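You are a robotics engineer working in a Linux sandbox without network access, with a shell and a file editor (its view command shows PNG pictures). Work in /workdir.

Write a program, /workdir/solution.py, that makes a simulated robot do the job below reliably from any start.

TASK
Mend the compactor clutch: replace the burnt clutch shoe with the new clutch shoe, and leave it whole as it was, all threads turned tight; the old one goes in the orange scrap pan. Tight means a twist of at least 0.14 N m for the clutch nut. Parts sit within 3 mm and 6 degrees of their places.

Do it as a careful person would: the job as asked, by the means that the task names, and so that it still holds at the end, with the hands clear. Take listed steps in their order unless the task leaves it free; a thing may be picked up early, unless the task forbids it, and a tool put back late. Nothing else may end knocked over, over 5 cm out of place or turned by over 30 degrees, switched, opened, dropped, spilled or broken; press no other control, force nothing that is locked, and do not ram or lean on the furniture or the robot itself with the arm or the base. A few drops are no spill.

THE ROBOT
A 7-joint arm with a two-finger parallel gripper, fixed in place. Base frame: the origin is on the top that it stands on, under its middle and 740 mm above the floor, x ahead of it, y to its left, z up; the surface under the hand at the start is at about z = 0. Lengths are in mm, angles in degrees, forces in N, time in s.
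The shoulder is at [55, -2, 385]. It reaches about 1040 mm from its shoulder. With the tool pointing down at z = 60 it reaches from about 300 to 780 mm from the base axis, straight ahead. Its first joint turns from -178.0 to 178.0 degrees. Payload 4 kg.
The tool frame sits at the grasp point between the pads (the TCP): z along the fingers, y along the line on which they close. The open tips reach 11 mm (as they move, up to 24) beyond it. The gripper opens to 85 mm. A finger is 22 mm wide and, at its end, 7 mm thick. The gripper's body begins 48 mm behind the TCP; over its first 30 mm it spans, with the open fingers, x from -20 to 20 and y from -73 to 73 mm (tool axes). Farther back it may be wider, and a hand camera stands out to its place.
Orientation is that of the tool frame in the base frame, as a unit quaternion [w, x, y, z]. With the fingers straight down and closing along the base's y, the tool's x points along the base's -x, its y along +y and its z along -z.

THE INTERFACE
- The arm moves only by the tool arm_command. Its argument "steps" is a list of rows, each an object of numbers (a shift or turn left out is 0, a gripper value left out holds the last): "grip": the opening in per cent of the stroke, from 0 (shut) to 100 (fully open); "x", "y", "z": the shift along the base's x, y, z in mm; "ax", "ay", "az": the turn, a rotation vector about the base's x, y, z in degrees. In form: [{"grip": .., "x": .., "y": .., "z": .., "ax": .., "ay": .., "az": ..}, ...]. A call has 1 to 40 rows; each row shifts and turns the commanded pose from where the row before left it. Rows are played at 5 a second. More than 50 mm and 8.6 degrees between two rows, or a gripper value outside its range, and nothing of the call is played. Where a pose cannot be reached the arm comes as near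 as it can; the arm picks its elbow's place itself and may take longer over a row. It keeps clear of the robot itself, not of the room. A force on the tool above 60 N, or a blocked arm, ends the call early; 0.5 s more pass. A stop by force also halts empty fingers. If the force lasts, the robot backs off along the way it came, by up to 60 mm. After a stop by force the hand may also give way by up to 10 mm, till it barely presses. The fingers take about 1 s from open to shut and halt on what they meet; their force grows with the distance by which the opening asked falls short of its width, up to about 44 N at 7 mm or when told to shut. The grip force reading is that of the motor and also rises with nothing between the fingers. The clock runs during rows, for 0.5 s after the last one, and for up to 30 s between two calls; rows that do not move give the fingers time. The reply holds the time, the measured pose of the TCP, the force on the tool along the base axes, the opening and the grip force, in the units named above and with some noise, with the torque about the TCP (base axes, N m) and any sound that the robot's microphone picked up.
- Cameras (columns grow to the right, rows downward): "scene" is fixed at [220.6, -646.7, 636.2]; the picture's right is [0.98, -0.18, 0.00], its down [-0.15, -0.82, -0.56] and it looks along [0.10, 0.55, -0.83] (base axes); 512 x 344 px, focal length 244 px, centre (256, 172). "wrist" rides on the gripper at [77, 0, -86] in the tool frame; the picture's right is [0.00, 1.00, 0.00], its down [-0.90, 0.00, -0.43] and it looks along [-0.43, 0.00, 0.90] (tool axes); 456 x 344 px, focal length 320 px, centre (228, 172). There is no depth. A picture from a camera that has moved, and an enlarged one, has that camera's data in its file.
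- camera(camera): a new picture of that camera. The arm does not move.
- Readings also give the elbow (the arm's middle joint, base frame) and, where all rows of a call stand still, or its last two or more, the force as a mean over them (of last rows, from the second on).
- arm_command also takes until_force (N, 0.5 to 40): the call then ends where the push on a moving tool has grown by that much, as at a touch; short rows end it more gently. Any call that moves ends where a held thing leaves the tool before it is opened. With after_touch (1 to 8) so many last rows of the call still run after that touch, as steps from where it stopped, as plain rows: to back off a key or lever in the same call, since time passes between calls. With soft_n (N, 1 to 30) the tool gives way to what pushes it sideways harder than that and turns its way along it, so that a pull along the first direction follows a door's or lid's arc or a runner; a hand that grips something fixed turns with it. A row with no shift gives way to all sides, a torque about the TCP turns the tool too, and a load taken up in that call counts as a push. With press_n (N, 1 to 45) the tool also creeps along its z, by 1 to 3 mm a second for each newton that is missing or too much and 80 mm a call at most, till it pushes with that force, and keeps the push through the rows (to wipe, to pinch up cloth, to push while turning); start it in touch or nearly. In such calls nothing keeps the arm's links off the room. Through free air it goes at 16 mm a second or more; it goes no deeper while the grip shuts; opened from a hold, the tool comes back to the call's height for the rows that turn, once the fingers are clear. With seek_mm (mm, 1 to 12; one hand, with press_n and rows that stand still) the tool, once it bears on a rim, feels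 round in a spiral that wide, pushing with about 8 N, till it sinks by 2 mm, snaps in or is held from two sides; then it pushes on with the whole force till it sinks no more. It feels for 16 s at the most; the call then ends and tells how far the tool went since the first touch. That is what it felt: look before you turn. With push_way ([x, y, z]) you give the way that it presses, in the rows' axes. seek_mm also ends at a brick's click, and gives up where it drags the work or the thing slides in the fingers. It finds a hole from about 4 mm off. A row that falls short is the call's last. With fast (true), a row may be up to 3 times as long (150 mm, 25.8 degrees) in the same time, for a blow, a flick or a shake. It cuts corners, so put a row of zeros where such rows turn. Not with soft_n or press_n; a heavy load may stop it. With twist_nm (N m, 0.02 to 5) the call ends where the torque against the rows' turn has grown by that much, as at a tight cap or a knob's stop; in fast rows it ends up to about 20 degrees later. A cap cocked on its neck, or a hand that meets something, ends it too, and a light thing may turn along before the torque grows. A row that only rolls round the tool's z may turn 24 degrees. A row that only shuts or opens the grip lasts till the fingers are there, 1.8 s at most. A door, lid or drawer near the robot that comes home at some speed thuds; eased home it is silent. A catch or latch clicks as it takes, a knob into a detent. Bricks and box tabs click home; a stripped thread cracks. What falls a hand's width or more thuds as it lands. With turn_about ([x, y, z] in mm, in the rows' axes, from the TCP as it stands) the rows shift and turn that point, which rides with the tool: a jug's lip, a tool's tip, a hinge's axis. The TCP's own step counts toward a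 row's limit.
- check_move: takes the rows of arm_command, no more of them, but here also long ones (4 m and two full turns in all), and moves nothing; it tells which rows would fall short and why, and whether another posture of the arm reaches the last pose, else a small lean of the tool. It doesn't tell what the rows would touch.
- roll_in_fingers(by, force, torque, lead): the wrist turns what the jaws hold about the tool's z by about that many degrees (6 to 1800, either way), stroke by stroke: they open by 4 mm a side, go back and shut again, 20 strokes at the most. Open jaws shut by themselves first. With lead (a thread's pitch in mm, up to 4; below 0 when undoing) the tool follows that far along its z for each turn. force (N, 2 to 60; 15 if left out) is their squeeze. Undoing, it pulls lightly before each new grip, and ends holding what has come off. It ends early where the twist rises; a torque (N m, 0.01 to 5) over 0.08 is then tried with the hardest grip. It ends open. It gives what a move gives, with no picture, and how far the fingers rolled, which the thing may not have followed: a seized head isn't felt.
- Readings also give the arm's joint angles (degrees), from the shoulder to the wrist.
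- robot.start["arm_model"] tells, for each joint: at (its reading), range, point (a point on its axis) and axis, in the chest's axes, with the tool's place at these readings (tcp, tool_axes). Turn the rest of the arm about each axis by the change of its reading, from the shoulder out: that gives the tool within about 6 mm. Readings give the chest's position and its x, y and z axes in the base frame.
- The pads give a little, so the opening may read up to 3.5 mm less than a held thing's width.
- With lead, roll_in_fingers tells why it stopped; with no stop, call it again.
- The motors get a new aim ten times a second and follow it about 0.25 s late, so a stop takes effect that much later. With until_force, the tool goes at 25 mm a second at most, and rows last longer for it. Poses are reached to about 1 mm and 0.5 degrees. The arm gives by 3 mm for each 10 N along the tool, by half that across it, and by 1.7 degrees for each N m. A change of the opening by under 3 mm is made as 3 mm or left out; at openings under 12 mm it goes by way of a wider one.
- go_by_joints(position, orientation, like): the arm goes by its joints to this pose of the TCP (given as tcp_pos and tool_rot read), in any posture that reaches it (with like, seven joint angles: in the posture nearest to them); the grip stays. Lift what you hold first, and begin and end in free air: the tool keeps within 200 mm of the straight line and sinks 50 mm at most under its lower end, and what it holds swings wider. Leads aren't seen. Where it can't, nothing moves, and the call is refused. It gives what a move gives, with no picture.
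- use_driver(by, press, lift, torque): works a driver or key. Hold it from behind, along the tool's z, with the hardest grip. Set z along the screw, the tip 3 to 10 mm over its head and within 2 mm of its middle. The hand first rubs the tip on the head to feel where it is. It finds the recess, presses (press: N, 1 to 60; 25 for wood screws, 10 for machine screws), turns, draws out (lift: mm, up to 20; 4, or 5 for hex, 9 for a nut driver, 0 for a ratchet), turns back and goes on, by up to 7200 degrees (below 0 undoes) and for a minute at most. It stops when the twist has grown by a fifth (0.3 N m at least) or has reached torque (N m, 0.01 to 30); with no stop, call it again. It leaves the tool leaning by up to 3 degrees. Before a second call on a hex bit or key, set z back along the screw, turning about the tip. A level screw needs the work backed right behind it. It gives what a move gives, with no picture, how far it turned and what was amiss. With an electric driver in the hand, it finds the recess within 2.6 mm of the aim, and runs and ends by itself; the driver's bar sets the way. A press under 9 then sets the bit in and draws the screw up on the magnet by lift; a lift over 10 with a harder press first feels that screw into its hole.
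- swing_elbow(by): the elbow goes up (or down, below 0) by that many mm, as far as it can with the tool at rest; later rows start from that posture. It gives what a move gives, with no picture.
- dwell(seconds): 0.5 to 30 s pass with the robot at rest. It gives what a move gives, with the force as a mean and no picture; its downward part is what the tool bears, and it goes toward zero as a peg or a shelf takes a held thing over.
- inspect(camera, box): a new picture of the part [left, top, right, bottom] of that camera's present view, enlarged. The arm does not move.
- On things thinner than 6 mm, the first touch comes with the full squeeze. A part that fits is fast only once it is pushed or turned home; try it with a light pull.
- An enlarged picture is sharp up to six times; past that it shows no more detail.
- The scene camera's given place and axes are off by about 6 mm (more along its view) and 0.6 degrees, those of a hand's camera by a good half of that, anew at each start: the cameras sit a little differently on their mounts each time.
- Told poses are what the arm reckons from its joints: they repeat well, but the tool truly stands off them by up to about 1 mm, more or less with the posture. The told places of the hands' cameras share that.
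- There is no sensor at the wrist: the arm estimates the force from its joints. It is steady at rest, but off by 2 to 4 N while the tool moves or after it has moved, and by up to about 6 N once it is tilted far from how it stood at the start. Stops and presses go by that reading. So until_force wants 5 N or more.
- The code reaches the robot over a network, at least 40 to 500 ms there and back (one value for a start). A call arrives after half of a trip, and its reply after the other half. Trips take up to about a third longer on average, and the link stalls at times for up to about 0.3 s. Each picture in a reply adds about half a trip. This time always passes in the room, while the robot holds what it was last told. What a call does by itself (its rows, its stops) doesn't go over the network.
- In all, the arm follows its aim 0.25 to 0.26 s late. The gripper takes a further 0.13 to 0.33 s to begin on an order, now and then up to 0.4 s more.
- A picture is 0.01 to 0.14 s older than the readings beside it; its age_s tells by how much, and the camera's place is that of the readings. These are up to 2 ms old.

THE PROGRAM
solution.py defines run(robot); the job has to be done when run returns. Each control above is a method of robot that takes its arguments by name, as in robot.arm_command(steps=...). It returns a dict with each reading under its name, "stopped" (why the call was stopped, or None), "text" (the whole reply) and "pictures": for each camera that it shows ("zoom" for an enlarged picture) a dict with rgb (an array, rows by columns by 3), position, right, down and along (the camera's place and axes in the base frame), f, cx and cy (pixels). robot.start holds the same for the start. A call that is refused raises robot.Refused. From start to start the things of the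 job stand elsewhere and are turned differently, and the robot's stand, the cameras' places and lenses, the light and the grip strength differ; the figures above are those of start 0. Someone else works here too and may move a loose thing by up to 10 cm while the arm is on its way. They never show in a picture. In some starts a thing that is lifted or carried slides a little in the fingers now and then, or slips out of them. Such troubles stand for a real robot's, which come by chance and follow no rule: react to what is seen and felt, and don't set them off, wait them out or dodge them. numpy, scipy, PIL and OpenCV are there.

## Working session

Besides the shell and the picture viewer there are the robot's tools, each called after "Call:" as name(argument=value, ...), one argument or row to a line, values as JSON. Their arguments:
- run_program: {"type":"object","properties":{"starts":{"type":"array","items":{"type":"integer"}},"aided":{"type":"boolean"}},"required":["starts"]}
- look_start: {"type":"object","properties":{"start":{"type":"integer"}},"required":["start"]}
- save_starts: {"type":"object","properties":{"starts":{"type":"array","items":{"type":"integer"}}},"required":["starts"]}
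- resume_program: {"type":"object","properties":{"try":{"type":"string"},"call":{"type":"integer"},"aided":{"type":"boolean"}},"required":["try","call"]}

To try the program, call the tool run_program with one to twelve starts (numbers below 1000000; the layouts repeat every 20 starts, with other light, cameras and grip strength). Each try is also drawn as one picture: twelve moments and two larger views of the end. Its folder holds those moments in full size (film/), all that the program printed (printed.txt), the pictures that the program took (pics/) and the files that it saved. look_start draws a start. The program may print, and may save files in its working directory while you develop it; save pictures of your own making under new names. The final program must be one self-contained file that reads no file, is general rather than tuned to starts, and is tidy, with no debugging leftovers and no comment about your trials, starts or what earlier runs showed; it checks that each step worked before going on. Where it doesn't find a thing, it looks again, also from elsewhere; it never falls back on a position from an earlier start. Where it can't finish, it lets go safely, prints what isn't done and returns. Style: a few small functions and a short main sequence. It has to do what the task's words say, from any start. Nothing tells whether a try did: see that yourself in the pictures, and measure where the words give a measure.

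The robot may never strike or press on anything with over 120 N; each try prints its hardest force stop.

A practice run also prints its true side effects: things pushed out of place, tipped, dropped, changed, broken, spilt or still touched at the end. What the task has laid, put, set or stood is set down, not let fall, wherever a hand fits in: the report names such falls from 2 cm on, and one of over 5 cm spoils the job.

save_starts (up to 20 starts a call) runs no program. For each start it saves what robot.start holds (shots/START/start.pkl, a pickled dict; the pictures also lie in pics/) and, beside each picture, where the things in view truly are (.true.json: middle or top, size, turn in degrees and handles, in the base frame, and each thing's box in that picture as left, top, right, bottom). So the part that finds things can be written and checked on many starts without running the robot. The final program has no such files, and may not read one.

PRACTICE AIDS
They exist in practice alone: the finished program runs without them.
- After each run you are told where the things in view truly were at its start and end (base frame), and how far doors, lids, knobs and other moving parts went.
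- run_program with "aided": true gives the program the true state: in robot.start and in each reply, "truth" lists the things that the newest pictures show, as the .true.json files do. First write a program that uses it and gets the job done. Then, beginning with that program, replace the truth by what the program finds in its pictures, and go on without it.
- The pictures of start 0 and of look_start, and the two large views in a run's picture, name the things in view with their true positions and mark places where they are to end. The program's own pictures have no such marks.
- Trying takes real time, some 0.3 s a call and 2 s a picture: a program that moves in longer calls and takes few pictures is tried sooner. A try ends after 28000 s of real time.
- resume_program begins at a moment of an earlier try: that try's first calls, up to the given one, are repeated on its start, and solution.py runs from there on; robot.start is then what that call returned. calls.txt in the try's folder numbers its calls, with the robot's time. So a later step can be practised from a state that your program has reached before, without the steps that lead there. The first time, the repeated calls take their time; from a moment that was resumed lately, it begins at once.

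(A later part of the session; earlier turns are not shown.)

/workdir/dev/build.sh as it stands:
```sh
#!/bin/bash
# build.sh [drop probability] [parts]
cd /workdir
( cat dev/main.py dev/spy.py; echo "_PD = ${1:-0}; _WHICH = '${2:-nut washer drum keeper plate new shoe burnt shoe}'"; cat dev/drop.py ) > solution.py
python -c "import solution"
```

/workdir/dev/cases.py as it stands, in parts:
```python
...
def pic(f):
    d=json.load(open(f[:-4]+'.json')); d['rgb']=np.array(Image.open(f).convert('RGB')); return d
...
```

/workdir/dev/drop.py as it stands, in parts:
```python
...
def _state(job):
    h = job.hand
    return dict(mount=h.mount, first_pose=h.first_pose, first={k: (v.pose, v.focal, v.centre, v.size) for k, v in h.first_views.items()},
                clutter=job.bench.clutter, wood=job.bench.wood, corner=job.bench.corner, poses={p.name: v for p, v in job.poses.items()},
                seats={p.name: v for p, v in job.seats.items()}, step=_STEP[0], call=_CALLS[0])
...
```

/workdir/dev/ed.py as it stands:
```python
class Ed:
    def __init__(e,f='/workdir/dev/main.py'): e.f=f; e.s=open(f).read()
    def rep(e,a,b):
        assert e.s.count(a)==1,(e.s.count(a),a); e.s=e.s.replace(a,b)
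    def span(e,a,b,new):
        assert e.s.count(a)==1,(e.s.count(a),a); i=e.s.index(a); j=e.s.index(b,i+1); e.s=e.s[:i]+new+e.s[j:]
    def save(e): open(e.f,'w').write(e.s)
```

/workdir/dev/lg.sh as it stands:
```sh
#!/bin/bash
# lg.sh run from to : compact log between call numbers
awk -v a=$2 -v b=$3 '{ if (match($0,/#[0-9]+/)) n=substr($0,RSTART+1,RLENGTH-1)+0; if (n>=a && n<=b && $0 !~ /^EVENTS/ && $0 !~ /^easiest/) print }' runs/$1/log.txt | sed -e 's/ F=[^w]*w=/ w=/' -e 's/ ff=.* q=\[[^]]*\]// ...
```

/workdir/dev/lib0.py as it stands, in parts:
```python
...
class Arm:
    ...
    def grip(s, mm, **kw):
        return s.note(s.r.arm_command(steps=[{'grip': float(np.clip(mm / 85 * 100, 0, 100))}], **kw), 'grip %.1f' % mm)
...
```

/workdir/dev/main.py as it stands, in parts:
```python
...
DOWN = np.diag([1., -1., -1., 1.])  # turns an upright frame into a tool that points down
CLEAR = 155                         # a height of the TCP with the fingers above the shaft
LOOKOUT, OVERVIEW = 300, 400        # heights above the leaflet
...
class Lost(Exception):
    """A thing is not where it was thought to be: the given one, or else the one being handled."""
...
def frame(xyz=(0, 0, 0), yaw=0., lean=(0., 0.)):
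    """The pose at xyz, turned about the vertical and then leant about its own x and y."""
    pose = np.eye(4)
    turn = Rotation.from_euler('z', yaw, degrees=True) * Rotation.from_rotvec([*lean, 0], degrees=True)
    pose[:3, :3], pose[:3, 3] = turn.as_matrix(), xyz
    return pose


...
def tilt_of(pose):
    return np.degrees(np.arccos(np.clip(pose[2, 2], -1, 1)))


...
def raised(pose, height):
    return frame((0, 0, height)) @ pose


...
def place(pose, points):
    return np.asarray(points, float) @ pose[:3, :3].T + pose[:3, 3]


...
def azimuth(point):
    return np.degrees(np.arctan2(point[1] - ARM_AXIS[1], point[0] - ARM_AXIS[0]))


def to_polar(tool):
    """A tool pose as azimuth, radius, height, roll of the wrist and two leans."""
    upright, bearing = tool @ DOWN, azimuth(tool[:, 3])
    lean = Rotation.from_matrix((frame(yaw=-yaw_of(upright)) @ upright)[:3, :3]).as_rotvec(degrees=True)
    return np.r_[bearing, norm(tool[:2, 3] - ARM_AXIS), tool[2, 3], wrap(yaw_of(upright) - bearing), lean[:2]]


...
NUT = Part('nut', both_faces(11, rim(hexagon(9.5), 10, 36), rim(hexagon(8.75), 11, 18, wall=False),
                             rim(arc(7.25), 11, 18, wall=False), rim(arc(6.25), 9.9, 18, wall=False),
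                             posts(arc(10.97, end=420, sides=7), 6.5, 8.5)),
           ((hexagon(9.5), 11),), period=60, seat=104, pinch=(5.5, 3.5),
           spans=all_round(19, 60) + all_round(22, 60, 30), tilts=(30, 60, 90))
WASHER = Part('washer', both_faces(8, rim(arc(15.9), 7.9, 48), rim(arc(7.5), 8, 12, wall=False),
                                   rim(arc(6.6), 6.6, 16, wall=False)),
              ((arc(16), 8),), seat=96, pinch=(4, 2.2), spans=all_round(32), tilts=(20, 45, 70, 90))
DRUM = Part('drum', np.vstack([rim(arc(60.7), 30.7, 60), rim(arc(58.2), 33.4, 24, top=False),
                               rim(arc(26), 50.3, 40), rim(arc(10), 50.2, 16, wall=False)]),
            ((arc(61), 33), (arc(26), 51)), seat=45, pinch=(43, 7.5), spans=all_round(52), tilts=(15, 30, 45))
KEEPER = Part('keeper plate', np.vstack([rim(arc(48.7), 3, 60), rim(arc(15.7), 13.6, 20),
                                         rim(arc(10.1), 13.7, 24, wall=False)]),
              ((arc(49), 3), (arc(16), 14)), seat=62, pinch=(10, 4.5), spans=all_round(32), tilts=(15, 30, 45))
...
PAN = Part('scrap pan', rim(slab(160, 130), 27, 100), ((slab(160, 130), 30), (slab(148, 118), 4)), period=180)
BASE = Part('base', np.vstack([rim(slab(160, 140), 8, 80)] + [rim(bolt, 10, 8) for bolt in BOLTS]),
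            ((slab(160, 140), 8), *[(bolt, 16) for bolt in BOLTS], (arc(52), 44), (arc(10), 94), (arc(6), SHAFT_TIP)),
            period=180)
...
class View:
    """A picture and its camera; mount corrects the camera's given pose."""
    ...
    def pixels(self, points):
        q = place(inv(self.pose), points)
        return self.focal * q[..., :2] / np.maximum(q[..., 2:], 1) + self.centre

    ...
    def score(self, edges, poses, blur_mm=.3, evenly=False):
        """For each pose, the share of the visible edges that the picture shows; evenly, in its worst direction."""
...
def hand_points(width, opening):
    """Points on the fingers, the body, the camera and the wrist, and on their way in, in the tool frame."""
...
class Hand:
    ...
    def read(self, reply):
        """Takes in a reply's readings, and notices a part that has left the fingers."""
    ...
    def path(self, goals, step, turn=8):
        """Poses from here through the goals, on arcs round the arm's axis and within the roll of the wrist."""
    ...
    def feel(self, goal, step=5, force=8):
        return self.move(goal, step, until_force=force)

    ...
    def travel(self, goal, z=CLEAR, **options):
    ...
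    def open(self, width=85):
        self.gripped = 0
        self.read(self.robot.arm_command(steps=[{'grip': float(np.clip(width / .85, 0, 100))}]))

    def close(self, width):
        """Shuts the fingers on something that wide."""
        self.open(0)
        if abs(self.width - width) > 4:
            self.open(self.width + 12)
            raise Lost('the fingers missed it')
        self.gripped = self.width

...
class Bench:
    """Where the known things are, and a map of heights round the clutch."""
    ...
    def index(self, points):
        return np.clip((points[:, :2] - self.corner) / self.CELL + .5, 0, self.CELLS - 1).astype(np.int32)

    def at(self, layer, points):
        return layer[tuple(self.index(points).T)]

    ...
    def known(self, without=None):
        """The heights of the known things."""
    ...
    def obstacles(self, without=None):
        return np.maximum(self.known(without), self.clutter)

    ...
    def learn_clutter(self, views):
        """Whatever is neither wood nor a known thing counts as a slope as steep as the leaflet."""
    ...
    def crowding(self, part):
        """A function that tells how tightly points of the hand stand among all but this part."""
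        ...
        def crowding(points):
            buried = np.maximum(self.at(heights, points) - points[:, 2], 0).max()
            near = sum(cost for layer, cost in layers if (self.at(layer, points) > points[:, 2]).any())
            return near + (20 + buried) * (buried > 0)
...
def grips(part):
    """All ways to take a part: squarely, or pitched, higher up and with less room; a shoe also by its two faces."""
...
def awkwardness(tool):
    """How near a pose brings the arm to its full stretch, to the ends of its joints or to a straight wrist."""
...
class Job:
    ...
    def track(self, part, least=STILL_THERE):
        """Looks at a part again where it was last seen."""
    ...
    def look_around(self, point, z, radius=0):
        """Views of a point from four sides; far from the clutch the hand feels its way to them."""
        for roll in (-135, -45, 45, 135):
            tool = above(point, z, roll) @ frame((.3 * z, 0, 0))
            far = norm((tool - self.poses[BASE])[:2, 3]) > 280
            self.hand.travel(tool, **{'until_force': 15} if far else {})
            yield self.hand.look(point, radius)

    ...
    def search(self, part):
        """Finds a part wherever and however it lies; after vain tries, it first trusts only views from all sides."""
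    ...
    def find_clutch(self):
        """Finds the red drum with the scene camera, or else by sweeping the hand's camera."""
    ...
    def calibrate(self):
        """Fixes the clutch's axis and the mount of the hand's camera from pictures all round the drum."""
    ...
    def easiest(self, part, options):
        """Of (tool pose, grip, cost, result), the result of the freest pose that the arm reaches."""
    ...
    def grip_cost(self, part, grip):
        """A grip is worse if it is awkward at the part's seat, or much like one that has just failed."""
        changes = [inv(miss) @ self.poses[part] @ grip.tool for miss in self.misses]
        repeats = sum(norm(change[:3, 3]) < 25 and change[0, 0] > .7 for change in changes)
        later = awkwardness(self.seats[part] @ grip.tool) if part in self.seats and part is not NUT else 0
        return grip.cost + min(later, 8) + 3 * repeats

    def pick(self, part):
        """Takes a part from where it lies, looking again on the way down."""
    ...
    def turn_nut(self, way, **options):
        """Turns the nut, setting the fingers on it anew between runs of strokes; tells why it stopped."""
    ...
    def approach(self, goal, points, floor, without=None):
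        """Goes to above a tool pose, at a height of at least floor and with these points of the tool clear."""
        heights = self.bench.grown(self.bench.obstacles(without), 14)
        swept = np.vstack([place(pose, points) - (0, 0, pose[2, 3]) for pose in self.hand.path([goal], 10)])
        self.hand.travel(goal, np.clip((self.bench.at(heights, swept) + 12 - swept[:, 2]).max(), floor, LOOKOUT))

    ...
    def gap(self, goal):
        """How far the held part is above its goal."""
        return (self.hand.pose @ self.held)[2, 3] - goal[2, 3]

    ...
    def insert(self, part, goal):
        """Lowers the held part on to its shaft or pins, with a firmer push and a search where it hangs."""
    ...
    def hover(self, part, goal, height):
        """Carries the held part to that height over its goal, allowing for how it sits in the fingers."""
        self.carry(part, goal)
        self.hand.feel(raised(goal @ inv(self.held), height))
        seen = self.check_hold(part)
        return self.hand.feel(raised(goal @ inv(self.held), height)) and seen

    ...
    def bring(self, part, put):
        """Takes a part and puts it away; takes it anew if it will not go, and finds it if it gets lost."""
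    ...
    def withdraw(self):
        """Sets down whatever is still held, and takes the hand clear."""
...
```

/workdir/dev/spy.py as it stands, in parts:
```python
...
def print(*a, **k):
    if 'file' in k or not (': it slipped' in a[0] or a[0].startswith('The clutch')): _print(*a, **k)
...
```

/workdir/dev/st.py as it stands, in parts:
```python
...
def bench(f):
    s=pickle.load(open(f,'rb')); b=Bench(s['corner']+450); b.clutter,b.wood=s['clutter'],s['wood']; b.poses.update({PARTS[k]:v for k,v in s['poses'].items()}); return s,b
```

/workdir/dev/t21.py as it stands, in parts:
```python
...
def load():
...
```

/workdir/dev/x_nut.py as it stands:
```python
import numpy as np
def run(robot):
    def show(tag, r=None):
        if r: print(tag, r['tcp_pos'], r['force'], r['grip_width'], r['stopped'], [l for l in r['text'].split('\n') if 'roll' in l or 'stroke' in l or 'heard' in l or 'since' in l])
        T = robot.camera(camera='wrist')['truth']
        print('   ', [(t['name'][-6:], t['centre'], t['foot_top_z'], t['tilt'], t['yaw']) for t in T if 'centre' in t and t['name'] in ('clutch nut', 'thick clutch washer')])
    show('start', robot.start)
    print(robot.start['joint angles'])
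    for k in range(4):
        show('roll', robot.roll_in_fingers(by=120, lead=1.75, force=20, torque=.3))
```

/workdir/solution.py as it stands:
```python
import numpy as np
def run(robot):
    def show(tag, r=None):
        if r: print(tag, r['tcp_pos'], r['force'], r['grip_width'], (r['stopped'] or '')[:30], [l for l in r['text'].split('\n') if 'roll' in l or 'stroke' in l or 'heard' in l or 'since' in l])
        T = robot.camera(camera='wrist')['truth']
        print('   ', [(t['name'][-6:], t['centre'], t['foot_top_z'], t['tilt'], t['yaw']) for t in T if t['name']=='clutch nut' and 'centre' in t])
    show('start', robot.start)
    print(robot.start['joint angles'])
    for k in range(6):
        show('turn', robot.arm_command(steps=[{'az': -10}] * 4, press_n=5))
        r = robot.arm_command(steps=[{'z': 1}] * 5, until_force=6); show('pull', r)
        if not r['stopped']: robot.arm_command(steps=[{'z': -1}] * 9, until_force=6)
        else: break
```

```bash
cd /workdir/dev; python - <<'E'
from ed import Ed
e=Ed()
e.rep('''    def roll(self, way, **options):
''','''    def catch_thread(self):
        """Turns the held nut under a light push, without letting go; tells whether it then withstands a light pull."""
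        for _ in range(3):
            self.read(self.robot.arm_command(steps=[{'az': -10}] * 6, press_n=5))
            height = self.pose[2, 3]
            self.feel(raised(self.pose, 8), 1, 10)
            if self.pose[2, 3] < height + 3:
                return True
            self.feel(raised(self.pose, -10), 1, 6)
        return False

    def roll(self, way, **options):
''')
e.rep('''        if not (self.hover(nut, start, 10) and self.insert(nut, start)):
''','''        if not (self.hover(nut, start, 10) and self.insert(nut, start) and self.hand.catch_thread()):
''')
e.rep('''    def learn_wood(self, views):
''','''    def hides(self, part, eye):
        """Whether a known thing stands between an eye and some of a part that lies apart from it."""
        rays = np.linspace(place(self.poses[part], part.hull), eye, 50)[5:].reshape(-1, 3)
        return (self.at(self.known(part), rays) > rays[:, 2]).any()

    def learn_wood(self, views):
''')
e.span('''    def pick(self, part):''','''    def turn_nut(self''','''    def pick(self, part):
        """Takes a part from where it lies; the nut is first turned off its thread if it is on it."""
        pose = self.poses[part]
        options = [(pose @ grip.tool, grip, self.grip_cost(part, grip), grip) for grip in grips(part)]
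        self.grip = self.easiest(part, options)
        tool = pose @ self.grip.tool
        self.misses.append(tool)
        self.approach(tool @ frame((0, 0, (CLEAR - tool[2, 3]) / tool[2, 2])), hand_points(85, 85), CLEAR)
        self.hand.open(self.grip.opening)
        self.straddle(part)
        self.load, self.held = part, inv(self.grip.tool)
        on_thread = part is NUT and norm((self.poses[NUT] - self.poses[BASE])[:2, 3]) < 4
        if on_thread and 'come off' not in self.turn_nut(-1):
            raise Lost('it did not come off')
        self.hand.close(self.grip.width)
        self.misses.clear()

    def straddle(self, part):
        """Brings the open fingers down round a part, looking again on the way as long as nothing hides it."""
        pose = self.track(part)
        for k, back in enumerate((0,) if pose[2, 3] > 40 and tilt_of(pose) < 8 else (50, 0, 0)):
            try:
                pose = self.track(part) if k else pose
            except Lost:
                if not self.bench.hides(part, self.hand.eye()):
                    raise
            if not self.hand.feel(pose @ self.grip.tool @ frame((0, 0, -back))):
                raise Lost('something is in the way of the fingers')

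''')
e.rep('''    def picture(self, point=None''','''    def eye(self):
        """Where the hand's camera is."""
        return (self.pose @ inv(self.first_pose) @ self.first_views['wrist'].pose)[:3, 3]

    def picture(self, point=None''')
e.save()
E
cat > x_gap.py <<'E'

def _go(robot):
    job = Job(robot); job.hand.open(); job.hand.travel(job.hand.pose, 400)
    job.find_clutch(); job.calibrate(); del job.poses[NUT]
    views = list(job.look_around(job.poses[BASE][:, 3], OVERVIEW)); job.bench.learn_wood(views)
    job.search(PAN); job.bench.learn_clutter(views); job.search(NUT); job.bench.learn_clutter(views)
    _pickle.dump(_state(job), open('gap.pkl', 'wb'))
    job.bring(NUT, job.screw_on); job.withdraw()
_run = _go
E
cd ..; dev/build.sh 0; cat dev/x_gap.py >> solution.py
```

```text
(no output)
```

Call:
resume_program(
  try="036_start1006",
  call=264,
  aided=true,
)

```text
start 1006: the program ran to its end; ended at 621 s after 3 calls; force stops 0; side effects: none; picture: runs/041_start1006/film.png
truly, at the start (base frame, mm): clutch shoe middle [265.0, -300.0, 9.0], turned -86.0 degrees; clutch drum middle [290.0, -488.0, 71.0], turned 135.0 degrees; thick clutch washer middle [290.0, -488.0, 100.0], turned 135.0 degrees; clutch nut middle [290.0, -488.0, 109.0], turned 135.0 degrees; orange scrap pan top [113.0, -339.0, 4.0], turned 135.0 degrees; clutch leaflet middle [64.0, -566.0, 133.0], turned 133.0 degrees; orange scrap pan middle [113.0, -339.0, 15.0], turned 135.0 degrees; drive belt box middle [-293.0, -364.0, 35.0], turned 139.0 degrees
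truly, at the end (base frame, mm): clutch drum middle [290.0, -487.0, 71.0], turned 136.0 degrees; thick clutch washer middle [290.0, -489.0, 100.0], turned 136.0 degrees; clutch nut middle [213.0, -561.0, 5.0], turned -43.0 degrees; burnt clutch shoe middle [111.0, -341.0, 13.0], turned -105.0 degrees; orange scrap pan top [113.0, -339.0, 4.0], turned 135.0 degrees; clutch leaflet middle [64.0, -566.0, 133.0], turned 133.0 degrees
 part.step, FOUND, camera, range(0, part.period or 1, 180))
  File "solution.py", line 772, in sight
    view = self.hand.look(place(guess, part.middle), part.radius + window + 5, camera)
  File "solution.py", line 578, in look
    return View(self.picture(point, radius, camera), self.mount * (camera == 'wrist'))
                ~~~~~~~~~~~~^^^^^^^^^^^^^^^^^^^^^^^
  File "solution.py", line 569, in picture
    view = self.first_views[camera]
           ~~~~~~~~~~~~~~~~^^^^^^^^
KeyError: 'scene'

 cpu 0
```

```bash
cd /workdir; sed -i "s/    job.find_clutch(); job.calibrate/    job.hand.first_pose = job.hand.pose; job.hand.first_views = {c: View(job.hand.picture(camera=c)) for c in ('scene', 'wrist')}\n    job.find_clutch(); job.calibrate/" dev/x_gap.py; dev/build.sh 0; cat dev/x_gap.py >> solution.py
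```

```text
(no output)
```

Call:
resume_program(
  try="036_start1006",
  call=264,
  aided=true,
)

```text
start 1006: the program ran to its end; ended at 1032 s after 146 calls; force stops 0; side effects: none; picture: runs/042_start1006/film.png
truly, at the start (base frame, mm): clutch shoe middle [265.0, -300.0, 9.0], turned -86.0 degrees; clutch drum middle [290.0, -488.0, 71.0], turned 135.0 degrees; thick clutch washer middle [290.0, -488.0, 100.0], turned 135.0 degrees; clutch nut middle [290.0, -488.0, 109.0], turned 135.0 degrees; orange scrap pan top [113.0, -339.0, 4.0], turned 135.0 degrees; clutch leaflet middle [64.0, -566.0, 133.0], turned 133.0 degrees; orange scrap pan middle [113.0, -339.0, 15.0], turned 135.0 degrees; drive belt box middle [-293.0, -364.0, 35.0], turned 139.0 degrees
truly, at the end (base frame, mm): clutch drum middle [290.0, -487.0, 71.0], turned 136.0 degrees; thick clutch washer middle [289.0, -488.0, 100.0], turned 136.0 degrees; clutch nut middle [290.0, -488.0, 109.0], turned -112.0 degrees; burnt clutch shoe middle [111.0, -341.0, 13.0], turned -105.0 degrees; orange scrap pan top [113.0, -339.0, 4.0], turned 135.0 degrees; clutch leaflet middle [62.0, -567.0, 133.0], turned 133.0 degrees; orange scrap pan middle [113.0, -339.0, 15.0], turned 135.0 degrees
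nut: something is in the way of the fingers
nut: something is in the way of the fingers
#43 nut grip w19 o31 t20 c7.0; #55 nut grip w19 o31 t20 c7.0; #81 tumble 0.33; #89 tumble 0.32; #94 nut grip w22 o34 t0 c5.0 cpu 22
```

```bash
cd /workdir; dev/lg.sh 042_start1006 42 60 150 | grep -v "score 0.[0-3]"; dev/lg.sh 042_start1006 90 146 130 | grep -vE "score 0.[0-3]" | cut -c1-130 | tail -48
```

```text
 #42 see nut [ 215. -559.8 2.1] y-13 t0.0 d=[ 3.5 -0.2 2.1] score 0.82 TRUE [213.0, -561.0, 5.0] foot 0.0 y-43.0 t0
pick nut
 grip [ 4. 7. 27.6] y-120 t20.0 19 31 False 7.0
 #44 arm_ t=673 [251.3, -521.6, 400.6] roll=-63 lean=[ -0. -20.] w=85.2 
 #45 arm_ t=676 [250.8, -520.8, 154.8] roll=-63 lean=[ 0.1 -20. ] w=85.2 
 #46 arm_ t=677 [250.7, -520.6, 155.1] roll=-63 lean=[ 0.1 -20. ] w=31.6 
 #47 see nut [ 213.3 -561.6 -3.9] y-15 t0.0 d=[-1.1 -0.7 -3.9] score 0.96 TRUE [213.0, -561.0, 5.0] foot 0.0 y-43.0 t0
 #48 arm_* t=682 [231.6, -544.4, 73.6] roll=-63 lean=[ -0.2 -20. ] w=31.6 
 #49 see nut [ 214. -561.6 -0.5] y-15 t0.0 d=[ 0.5 -0.2 -0.5] score 0.89 TRUE [213.0, -561.0, 5.0] foot 0.0 y-43.0 t0
 #50 arm_* t=685 [223.9, -552.3, 43.4] roll=-61 lean=[ 0.2 -19.7] w=31.6 STOP:stopped in row 9: touch 
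LOST in pick something is in the way of the fingers
search nut
 #51 arm_ t=688 [223.8, -551.5, 155.5] roll=-61 lean=[ 0.1 -19.8] w=31.6 
 #52 arm_ t=690 [223.3, -551.9, 154.8] roll=-61 lean=[ 0.1 -19.8] w=84.8 
 #54 see nut [ 214.2 -561.6 -0.2] y-12 t0.0 d=[ 0.6 0.1 -0.2] score 0.93 TRUE [213.0, -561.0, 5.0] foot 0.0 y-43.0 t0
pick nut
 grip [ 4. 7. 27.6] y-120 t20.0 19 31 False 7.0
 #56 arm_ t=692 [251.5, -521.4, 155.5] roll=-63 lean=[ -0.1 -20.2] w=84.8 
 #57 arm_ t=694 [251.2, -521.4, 155.1] roll=-63 lean=[ -0.1 -20.1] w=30.4 
 #58 see nut [ 213.4 -561.8 -4.3] y-15 t0.0 d=[-0.8 -0.2 -4.3] score 0.96 TRUE [213.0, -561.0, 5.0] foot 0.0 y-43.0 t0
 #59 arm_* t=699 [231.8, -543.8, 74.0] roll=-63 lean=[ 0.2 -20. ] w=30.4 
 #60 see nut [ 214.1 -561.6 -1.8] y-14 t0.0 d=[ 0.5 0.1 -1.8] score 0.88 TRUE [213.0, -561.0, 5.0] foot 0.0 y-43.0 t0
 hold [ 1.4 -1.1 0.5] y1 t0.0 True
 #110 arm_* t=813 [371.6, -405.6, 49.8] roll=66 w=21.9 
lower nut
 #111 arm_* t=815 [372.1, -405.6, 32.9] roll=67 w=21.9 
 #112 arm_* t=817 [371.7, -405.8, 28.9] roll=67 w=21.9 STOP:stopped in row 9: touch 
 lowered gap 0.1 True
 #113 arm_ t=818 [371.7, -405.8, 28.8] roll=67 w=34.0 
 #114 arm_ t=822 [371.6, -406.3, 155.1] roll=67 w=34.0 
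 #115 see nut [ 373. -406.1 -2.6] y45 t0.0 d=[-0.4 -0.6 -2.6] score 0.84 TRUE [372.0, -406.0, 5.0] foot 0.0 y-45.0 t0
pick nut
 grip [ 0. 0. 26.5] y0 t0.0 19 31 True 0.0
 #117 arm_ t=824 [373.7, -405.6, 154.8] roll=97 w=34.0 
 #118 arm_ t=825 [374.5, -406.0, 154.0] roll=97 w=30.8 
 #119 see nut [ 373.2 -406.4 -2.4] y45 t0.0 d=[-0.6 -0.5 -2.4] score 0.87 TRUE [372.0, -406.0, 5.0] foot 0.0 y-45.0 t0
 #120 arm_* t=830 [373.7, -405.6, 77.8] roll=97 w=30.8 
 #121 see nut [ 373.4 -405.7 -0.7] y45 t0.0 d=[-0.3 0.1 -0.7] score 0.87 TRUE [372.0, -406.0, 5.0] foot 0.0 y-45.0 t0
 #122 arm_* t=833 [374.6, -405.1, 25.7] roll=97 w=30.8 
 #123 see nut [ 373.5 -405.6 0.1] y45 t0.0 d=[-0.1 -0.1 0.1] score 0.94 TRUE [372.0, -406.0, 5.0] foot 0.0 y-45.0 t0
 #124 arm_* t=834 [373.3, -405.9, 27.3] roll=97 w=30.8 
 #125 arm_ t=836 [373.3, -405.8, 27.2] roll=97 w=18.9 
screw_on nut
 #127 arm_ t=839 [372.6, -405.7, 155.9] roll=97 w=18.9 
 #128 arm_ t=841 [291.6, -488.3, 155.3] roll=60 w=18.9 
 #129 arm_* t=842 [291.8, -487.2, 151.7] roll=60 w=18.9 
check_hold nut
 #130 see nut [ 291.9 -486.9 124.3] y-5 t0.2 d=[ 0. 0.2 -0.9] score 0.86 TRUE [291.0, -487.0, 130.0] foot 125.0 y-94.0 t0
 hold [ 0. 0.2 -0.9] y-0 t0.0 True
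 #131 arm_* t=844 [291.7, -488.2, 152.8] roll=60 w=18.9 
insert nut
lower nut
 #132 arm_* t=844 [291.2, -487.7, 147.7] roll=60 w=18.9 
 #133 arm_* t=846 [291.0, -488.1, 142.9] roll=60 w=18.9 STOP:stopped in row 6: touch 
 lowered gap 0.5 True
 lowered gap 0.5 True
 #134 arm_ t=848 [290.7, -488.8, 141.3] roll=0 w=18.9 
 #135 arm_* t=851 [290.7, -488.7, 141.3] roll=0 w=18.9 STOP:stopped in row 9: touch 
 #136 roll t=914 [290.2, -487.9, 136.7] roll=160 w=29.2 ['fingers rolled: 920.0', 'strokes: 6']
 #137 see nut [ 291.4 -487.8 110. ] y95 t0.0 d=[ 1.1 0.3 -0.2] score 0.92 TRUE [290.0, -488.0, 115.0] foot 110.0 y5.0 t0
 #138 arm_* t=915 [290.8, -487.0, 136.7] roll=160 w=29.2 
 #139 roll t=987 [289.9, -487.9, 133.4] roll=160 w=29.2 ['fingers rolled: 900.0', 'strokes: 6']
 #140 see nut [ 291.2 -487.6 106.2] y95 t0.0 d=[ 1.3 0.3 -0.7] score 0.92 TRUE [290.0, -488.0, 111.0] foot 105.0 y-175.0 t0
 #141 arm_* t=989 [291.2, -488.6, 132.3] roll=160 w=29.2 
 #142 roll t=1028 [290.4, -487.9, 131.2] roll=-77 w=29.2 STOP:the twist at the wrist rose to the torque asked for ['fingers rolled
 #143 arm_ t=1029 [290.4, -487.9, 131.2] roll=-77 w=29.2 
 #144 arm_ t=1030 [290.1, -487.3, 155.1] roll=-77 w=32.5 
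 #145 see nut [ 291. -488.3 105. ] y-142 t0.0 d=[ 0.4 -0.6 0.4] score 0.85 TRUE [290.0, -488.0, 109.0] foot 104.0 y-112.0 t0
withdraw 
 #146 arm_ t=1032 [290.4, -487.9, 300.8] roll=-77 w=32.5 
```

```bash
cd /workdir/dev; python - <<'E'
from cases import pic
from main import *
import pickle,glob,os
r='/workdir/runs/042_start1006'
st=pickle.load(open(r+'/gap.pkl','rb'))
fs=sorted(glob.glob(r+'/pics/*wrist.png'),key=lambda f:int(os.path.basename(f).split('_')[0]))
fs=[f for f in fs if pic(f)['position'][2]>470][-6:]
T=[]
L=frame((64,-566,0),133)
for f in fs:
    v=View(pic(f),st['mount']); im=np.uint8(v.rgb)[...,::-1].copy()
    for y,z,c in((96.5,0,(0,255,0)),(-96.5,0,(0,255,0)),(0,265,(0,0,255)),(36,265,(255,0,0)),(-36,265,(255,0,255))):
        P=place(L,[(x,y,z) for x in np.linspace(-210,210,30)]); ok=place(inv(v.pose),P)[:,2]>30
        for p in v.pixels(P[ok]): cv2.circle(im,tuple(int(a) for a in np.clip(p,-999,999)),2,c,-1)
    T.append(im)
while len(T)<6:T.append(T[0]*0)
cv2.imwrite('/tmp/m.png',np.vstack([np.hstack(T[:3]),np.hstack(T[3:6])]))
E
cd ..; python - <<'E'
s=open('dev/x_nut.py').read()
s=s[:s.index('    for k in range(4)')]+'''    show('press', robot.arm_command(steps=[{}] * 6, press_n=5))
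    show('pull', robot.arm_command(steps=[{'z': 1}] * 6, until_force=8))
    show('down', robot.arm_command(steps=[{'z': -1}] * 10, until_force=6))
    show('turn', robot.arm_command(steps=[{'az': -10}] * 6, press_n=5))
    show('pull', robot.arm_command(steps=[{'z': 1}] * 6, until_force=8))
'''
s=s.replace("if 'centre' in t and t['name'] in ('clutch nut', 'thick clutch washer')","if t['name']=='clutch nut' and 'centre' in t").replace("r['stopped'], [l","(r['stopped'] or '')[:30], [l")
open('solution.py','w').write(s)
E
```

```text
(no output)
```

View /tmp/m.png

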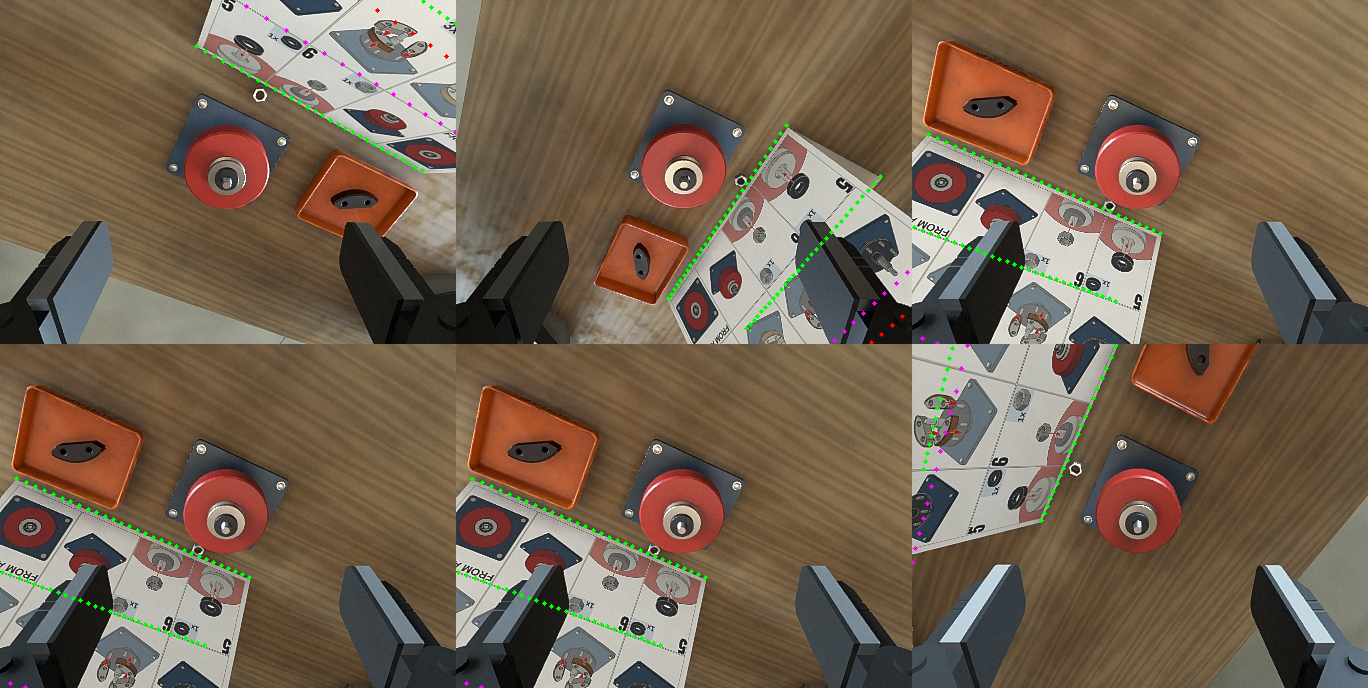

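Call:
resume_program(
  try="036_start1006",
  call=263,
  aided=true,
)

```text
start 1006: the program ran to its end; ended at 600 s after 11 calls; force stops 0; side effects: clutch nut is still touched; picture: runs/043_start1006/film.png
truly, at the start (base frame, mm): clutch shoe middle [265.0, -300.0, 9.0], turned -86.0 degrees; clutch drum middle [290.0, -488.0, 71.0], turned 135.0 degrees; thick clutch washer middle [290.0, -488.0, 100.0], turned 135.0 degrees; clutch nut middle [290.0, -488.0, 109.0], turned 135.0 degrees; orange scrap pan top [113.0, -339.0, 4.0], turned 135.0 degrees; clutch leaflet middle [64.0, -566.0, 133.0], turned 133.0 degrees; orange scrap pan middle [113.0, -339.0, 15.0], turned 135.0 degrees; drive belt box middle [-293.0, -364.0, 35.0], turned 139.0 degrees
truly, at the end (base frame, mm): clutch drum middle [290.0, -487.0, 71.0], turned 136.0 degrees; thick clutch washer middle [290.0, -489.0, 100.0], turned 136.0 degrees; clutch nut middle [290.0, -488.0, 120.0], turned -4.0 degrees; burnt clutch shoe middle [111.0, -341.0, 13.0], turned -105.0 degrees; clutch leaflet middle [64.0, -566.0, 133.0], turned 133.0 degrees; orange scrap pan middle [113.0, -339.0, 15.0], turned 135.0 degrees
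start [290.7, -488.3, 142.2] [-0.6, 0.9, -0.5] 18.9 stopped in row 7: the force on []
    [('ch nut', [290.0, -488.0, 121.0], [116.0, 127.0], 1, 55.0)]
[-72.4, 48.7, -13.0, 85.5, 13.1, 47.2, 80.0]
press [290.5, -487.8, 140.8] [-1.7, 3.0, 4.3] 18.9  []
    [('ch nut', [290.0, -488.0, 120.0], [114.0, 125.0], 0, 55.0)]
pull [291.9, -488.5, 145.5] [-0.5, 2.9, -0.9] 18.9  []
    [('ch nut', [291.0, -488.0, 124.0], [119.0, 129.0], 0, 55.0)]
down [290.9, -487.6, 141.0] [-1.9, 1.6, 0.2] 18.9 stopped in row 7: the force on []
    [('ch nut', [290.0, -488.0, 120.0], [114.0, 125.0], 0, 55.0)]
turn [290.8, -488.3, 140.7] [-3.5, 3.5, 4.2] 18.9  []
    [('ch nut', [290.0, -488.0, 119.0], [114.0, 125.0], 0, -4.0)]
pull [290.8, -488.3, 140.7] [-1.7, -2.4, -6.6] 18.9  []
    [('ch nut', [290.0, -488.0, 120.0], [114.0, 125.0], 0, -4.0)]
```

```bash
cd /workdir/dev; python - <<'E'
from cases import pic
from main import *
import pickle,glob,os
r='/workdir/runs/042_start1006'
st=pickle.load(open(r+'/gap.pkl','rb'))
fs=sorted(glob.glob(r+'/pics/*wrist.png'),key=lambda f:int(os.path.basename(f).split('_')[0]))
fs=[f for f in fs if pic(f)['position'][2]>470][-6:]
L=frame((64,-566,0),133); V=[View(pic(f),st['mount']) for f in fs]
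foot=max((96.5,-96.5),key=lambda y:-norm(place(L,(0,y,0))[:2]-(290,-488))); s=-np.sign(foot)
for k in (1.2,1.4,1.6,1.8,2,2.2,2.4,2.75):
    E=np.array([[(x,foot+s*z/k,z),np.array([0,s/k,1])/np.hypot(1/k,1),(0,0,1),(0,-s,0)] for x in(-210,210) for z in np.linspace(20,250,30)],float)
    print(k,'%.2f'%np.mean([v.score(E,L[None],1.5)[0] for v in V]),end='; ')
print()
b=Bench(np.array([290.,-488,0])); b.corner=st['corner']; b.clutter=st['clutter']
nut=np.array([213.,-561,0]); d=place(L,(0,s,0))-place(L,(0,0,0))
print('foot at',place(inv(L),nut)[1]-foot); print([(t,int(b.at(b.clutter,(nut+d*t)[None])[0])) for t in range(0,140,10)])
E
python - <<'E'
from ed import Ed
e=Ed()
e.rep('''            self.feel(raised(self.pose, 8), 1, 10)
            if self.pose[2, 3] < height + 3:
                return True
            self.feel(raised(self.pose, -10), 1, 6)
''','''            self.feel(raised(self.pose, 6), 1, 10)
            caught = self.pose[2, 3] < height + 2.5
            self.feel(raised(self.pose, -10), 1, 6)
            if caught:
                return True
''')
e.save()
E
```

```text
1.2 0.13; 1.4 0.18; 1.6 0.26; 1.8 0.36; 2 0.33; 2.2 0.28; 2.4 0.22; 2.75 0.17; 
foot at -15.881693341568877
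[(0, 0), (10, 0), (20, 4), (30, 19), (40, 39), (50, 62), (60, 79), (70, 101), (80, 121), (90, 138), (100, 160), (110, 180), (120, 199), (130, 219)]
```

```bash
cd /workdir/dev; python - <<'E'
from main import *
import pickle
np.set_printoptions(precision=0,suppress=True)
st=pickle.load(open('/workdir/runs/042_start1006/gap.pkl','rb'))
P={p.name:p for p in (NUT,WASHER,DRUM,KEEPER,BASE,PAN)}
b=Bench(np.array([290.,-488,0])); b.corner=st['corner']; b.clutter=st['clutter']; b.poses={P[k]:v for k,v in st['poses'].items()}
pose=frame((214,-561,0),-13); cr=b.crowding(NUT); H=b.obstacles(NUT); R=[]
for g in grips(NUT):
    t=pose@g.tool
    if tilt_of(t@DOWN)<56:
        hp=hand_points(g.width,g.opening); pts=place(t,hp); d=b.at(H,pts)-pts[:,2]
        R.append((g.cost+awkwardness(t)+cr(pts),g.cost,round(awkwardness(t),1),round(cr(pts),1),g.width,to_polar(t)[3:],hp[d.argmax()],d.max()))
R.sort(key=lambda r:r[0]); seen=[]
for r in R:
    k=(r[4],tuple(r[5].round()))
    if k not in seen and len(seen)<7: seen.append(k); print('%.1f'%r[0],*r[1:7],'%.0f'%r[7])
t=frame((223.9,-552.3,43.4),azimuth((223.9,-552.3))-61,(0,-20))@DOWN; hp=hand_points(19,31); hp=hp[:len(hp)//9]; pts=place(t,hp)
L=frame((64,-566,0),133); q=place(inv(L),pts); foot=max((96.5,-96.5),key=lambda y:-norm(place(L,(0,y,0))[:2]-(290,-488)))
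gap=(q[:,2]-1.9*(q[:,1]-foot)*-np.sign(foot))/np.hypot(1,1.9); k=np.argsort(gap)[:3]; print('to leaflet',hp[k],gap[k])
E
grep -A6 "^pick nut" ../runs/042_start1006/log.txt | grep -E "grip|arm_ " | sed -n '1,2p;5,6p;9,10p' | cut -c1-110; grep -B1 "^LOST in pick" ../runs/042_start1006/log.txt | cut -c1-130
```

```text
32.7 7.0 0.5 25.1 19 [-59.  -0. -20.] [-20. -18. -60.] 1
36.5 5.0 0.5 31.0 22 [92.  0.  0.] [ 80. -45. -68.] 7
37.8 6.0 0.8 31.0 22 [152.   0.   0.] [-20. -73. -48.] 7
46.0 1.0 0.7 44.3 19 [122.   0.   0.] [105.   0. -68.] 20
56.0 1.0 0.3 54.7 19 [62.  0.  0.] [-20.  73. -48.] 30
58.1 6.0 0.9 51.2 19 [122.   0. -20.] [-45.   0. -78.] 27
58.9 1.0 0.0 57.9 19 [2. 0. 0.] [ 20.  73. -48.] 34
to leaflet [[ 11.  22.  24.]
 [ 11.  16.  24.]
 [ 11. -16.  24.]] [20. 20. 22.]
  grip [ 4.   7.  27.6] y-120 t20.0 19 31 False 7.0
    #44 arm_ t=673 [251.3, -521.6, 400.6] roll=-63 lean=[ -0. -20.] F=[-0.8, 3.4, 0.4] w=85.2 ff=0 q=[-33  34 
  grip [ 4.   7.  27.6] y-120 t20.0 19 31 False 7.0
    #56 arm_ t=692 [251.5, -521.4, 155.5] roll=-63 lean=[ -0.1 -20.2] F=[-2.0, 1.6, -0.7] w=84.8 ff=0 q=[-36  
    #95 arm_ t=787 [214.1, -560.0, 399.6] roll=91 lean=[ 0.2 -0. ] F=[-1.9, 1.9, 0.2] w=84.8 ff=0 q=[-90  44 -
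    #96 arm_ t=789 [214.8, -561.2, 154.6] roll=91 lean=[0.4 0.1] F=[-1.6, 2.1, -0.1] w=84.8 ff=0 q=[-92  57 -3
    #50 arm_* t=685 [223.9, -552.3, 43.4] roll=-61 lean=[  0.2 -19.7] F=[-0.2, 3.2, 0.0] w=31.6 ff=0 q=[-45  64  33  89 -22  28 -5
LOST in pick something is in the way of the fingers
--
    #61 arm_* t=702 [224.6, -553.0, 43.6] roll=-61 lean=[  0.2 -19.7] F=[0.8, 2.3, 0.7] w=30.8 ff=0 q=[-45  63  33  89 -22  28 -55
LOST in pick something is in the way of the fingers
```

```bash
cd /workdir/dev; python - <<'E'
from ed import Ed
e=Ed()
e.rep("return grip.cost + min(later, 8) + 3 * repeats","return grip.cost + min(later, 8) + 5 * repeats")
e.save()
E
cd ..; dev/build.sh 0; awk 'length>120' dev/main.py | wc -l
```

```text
0
```

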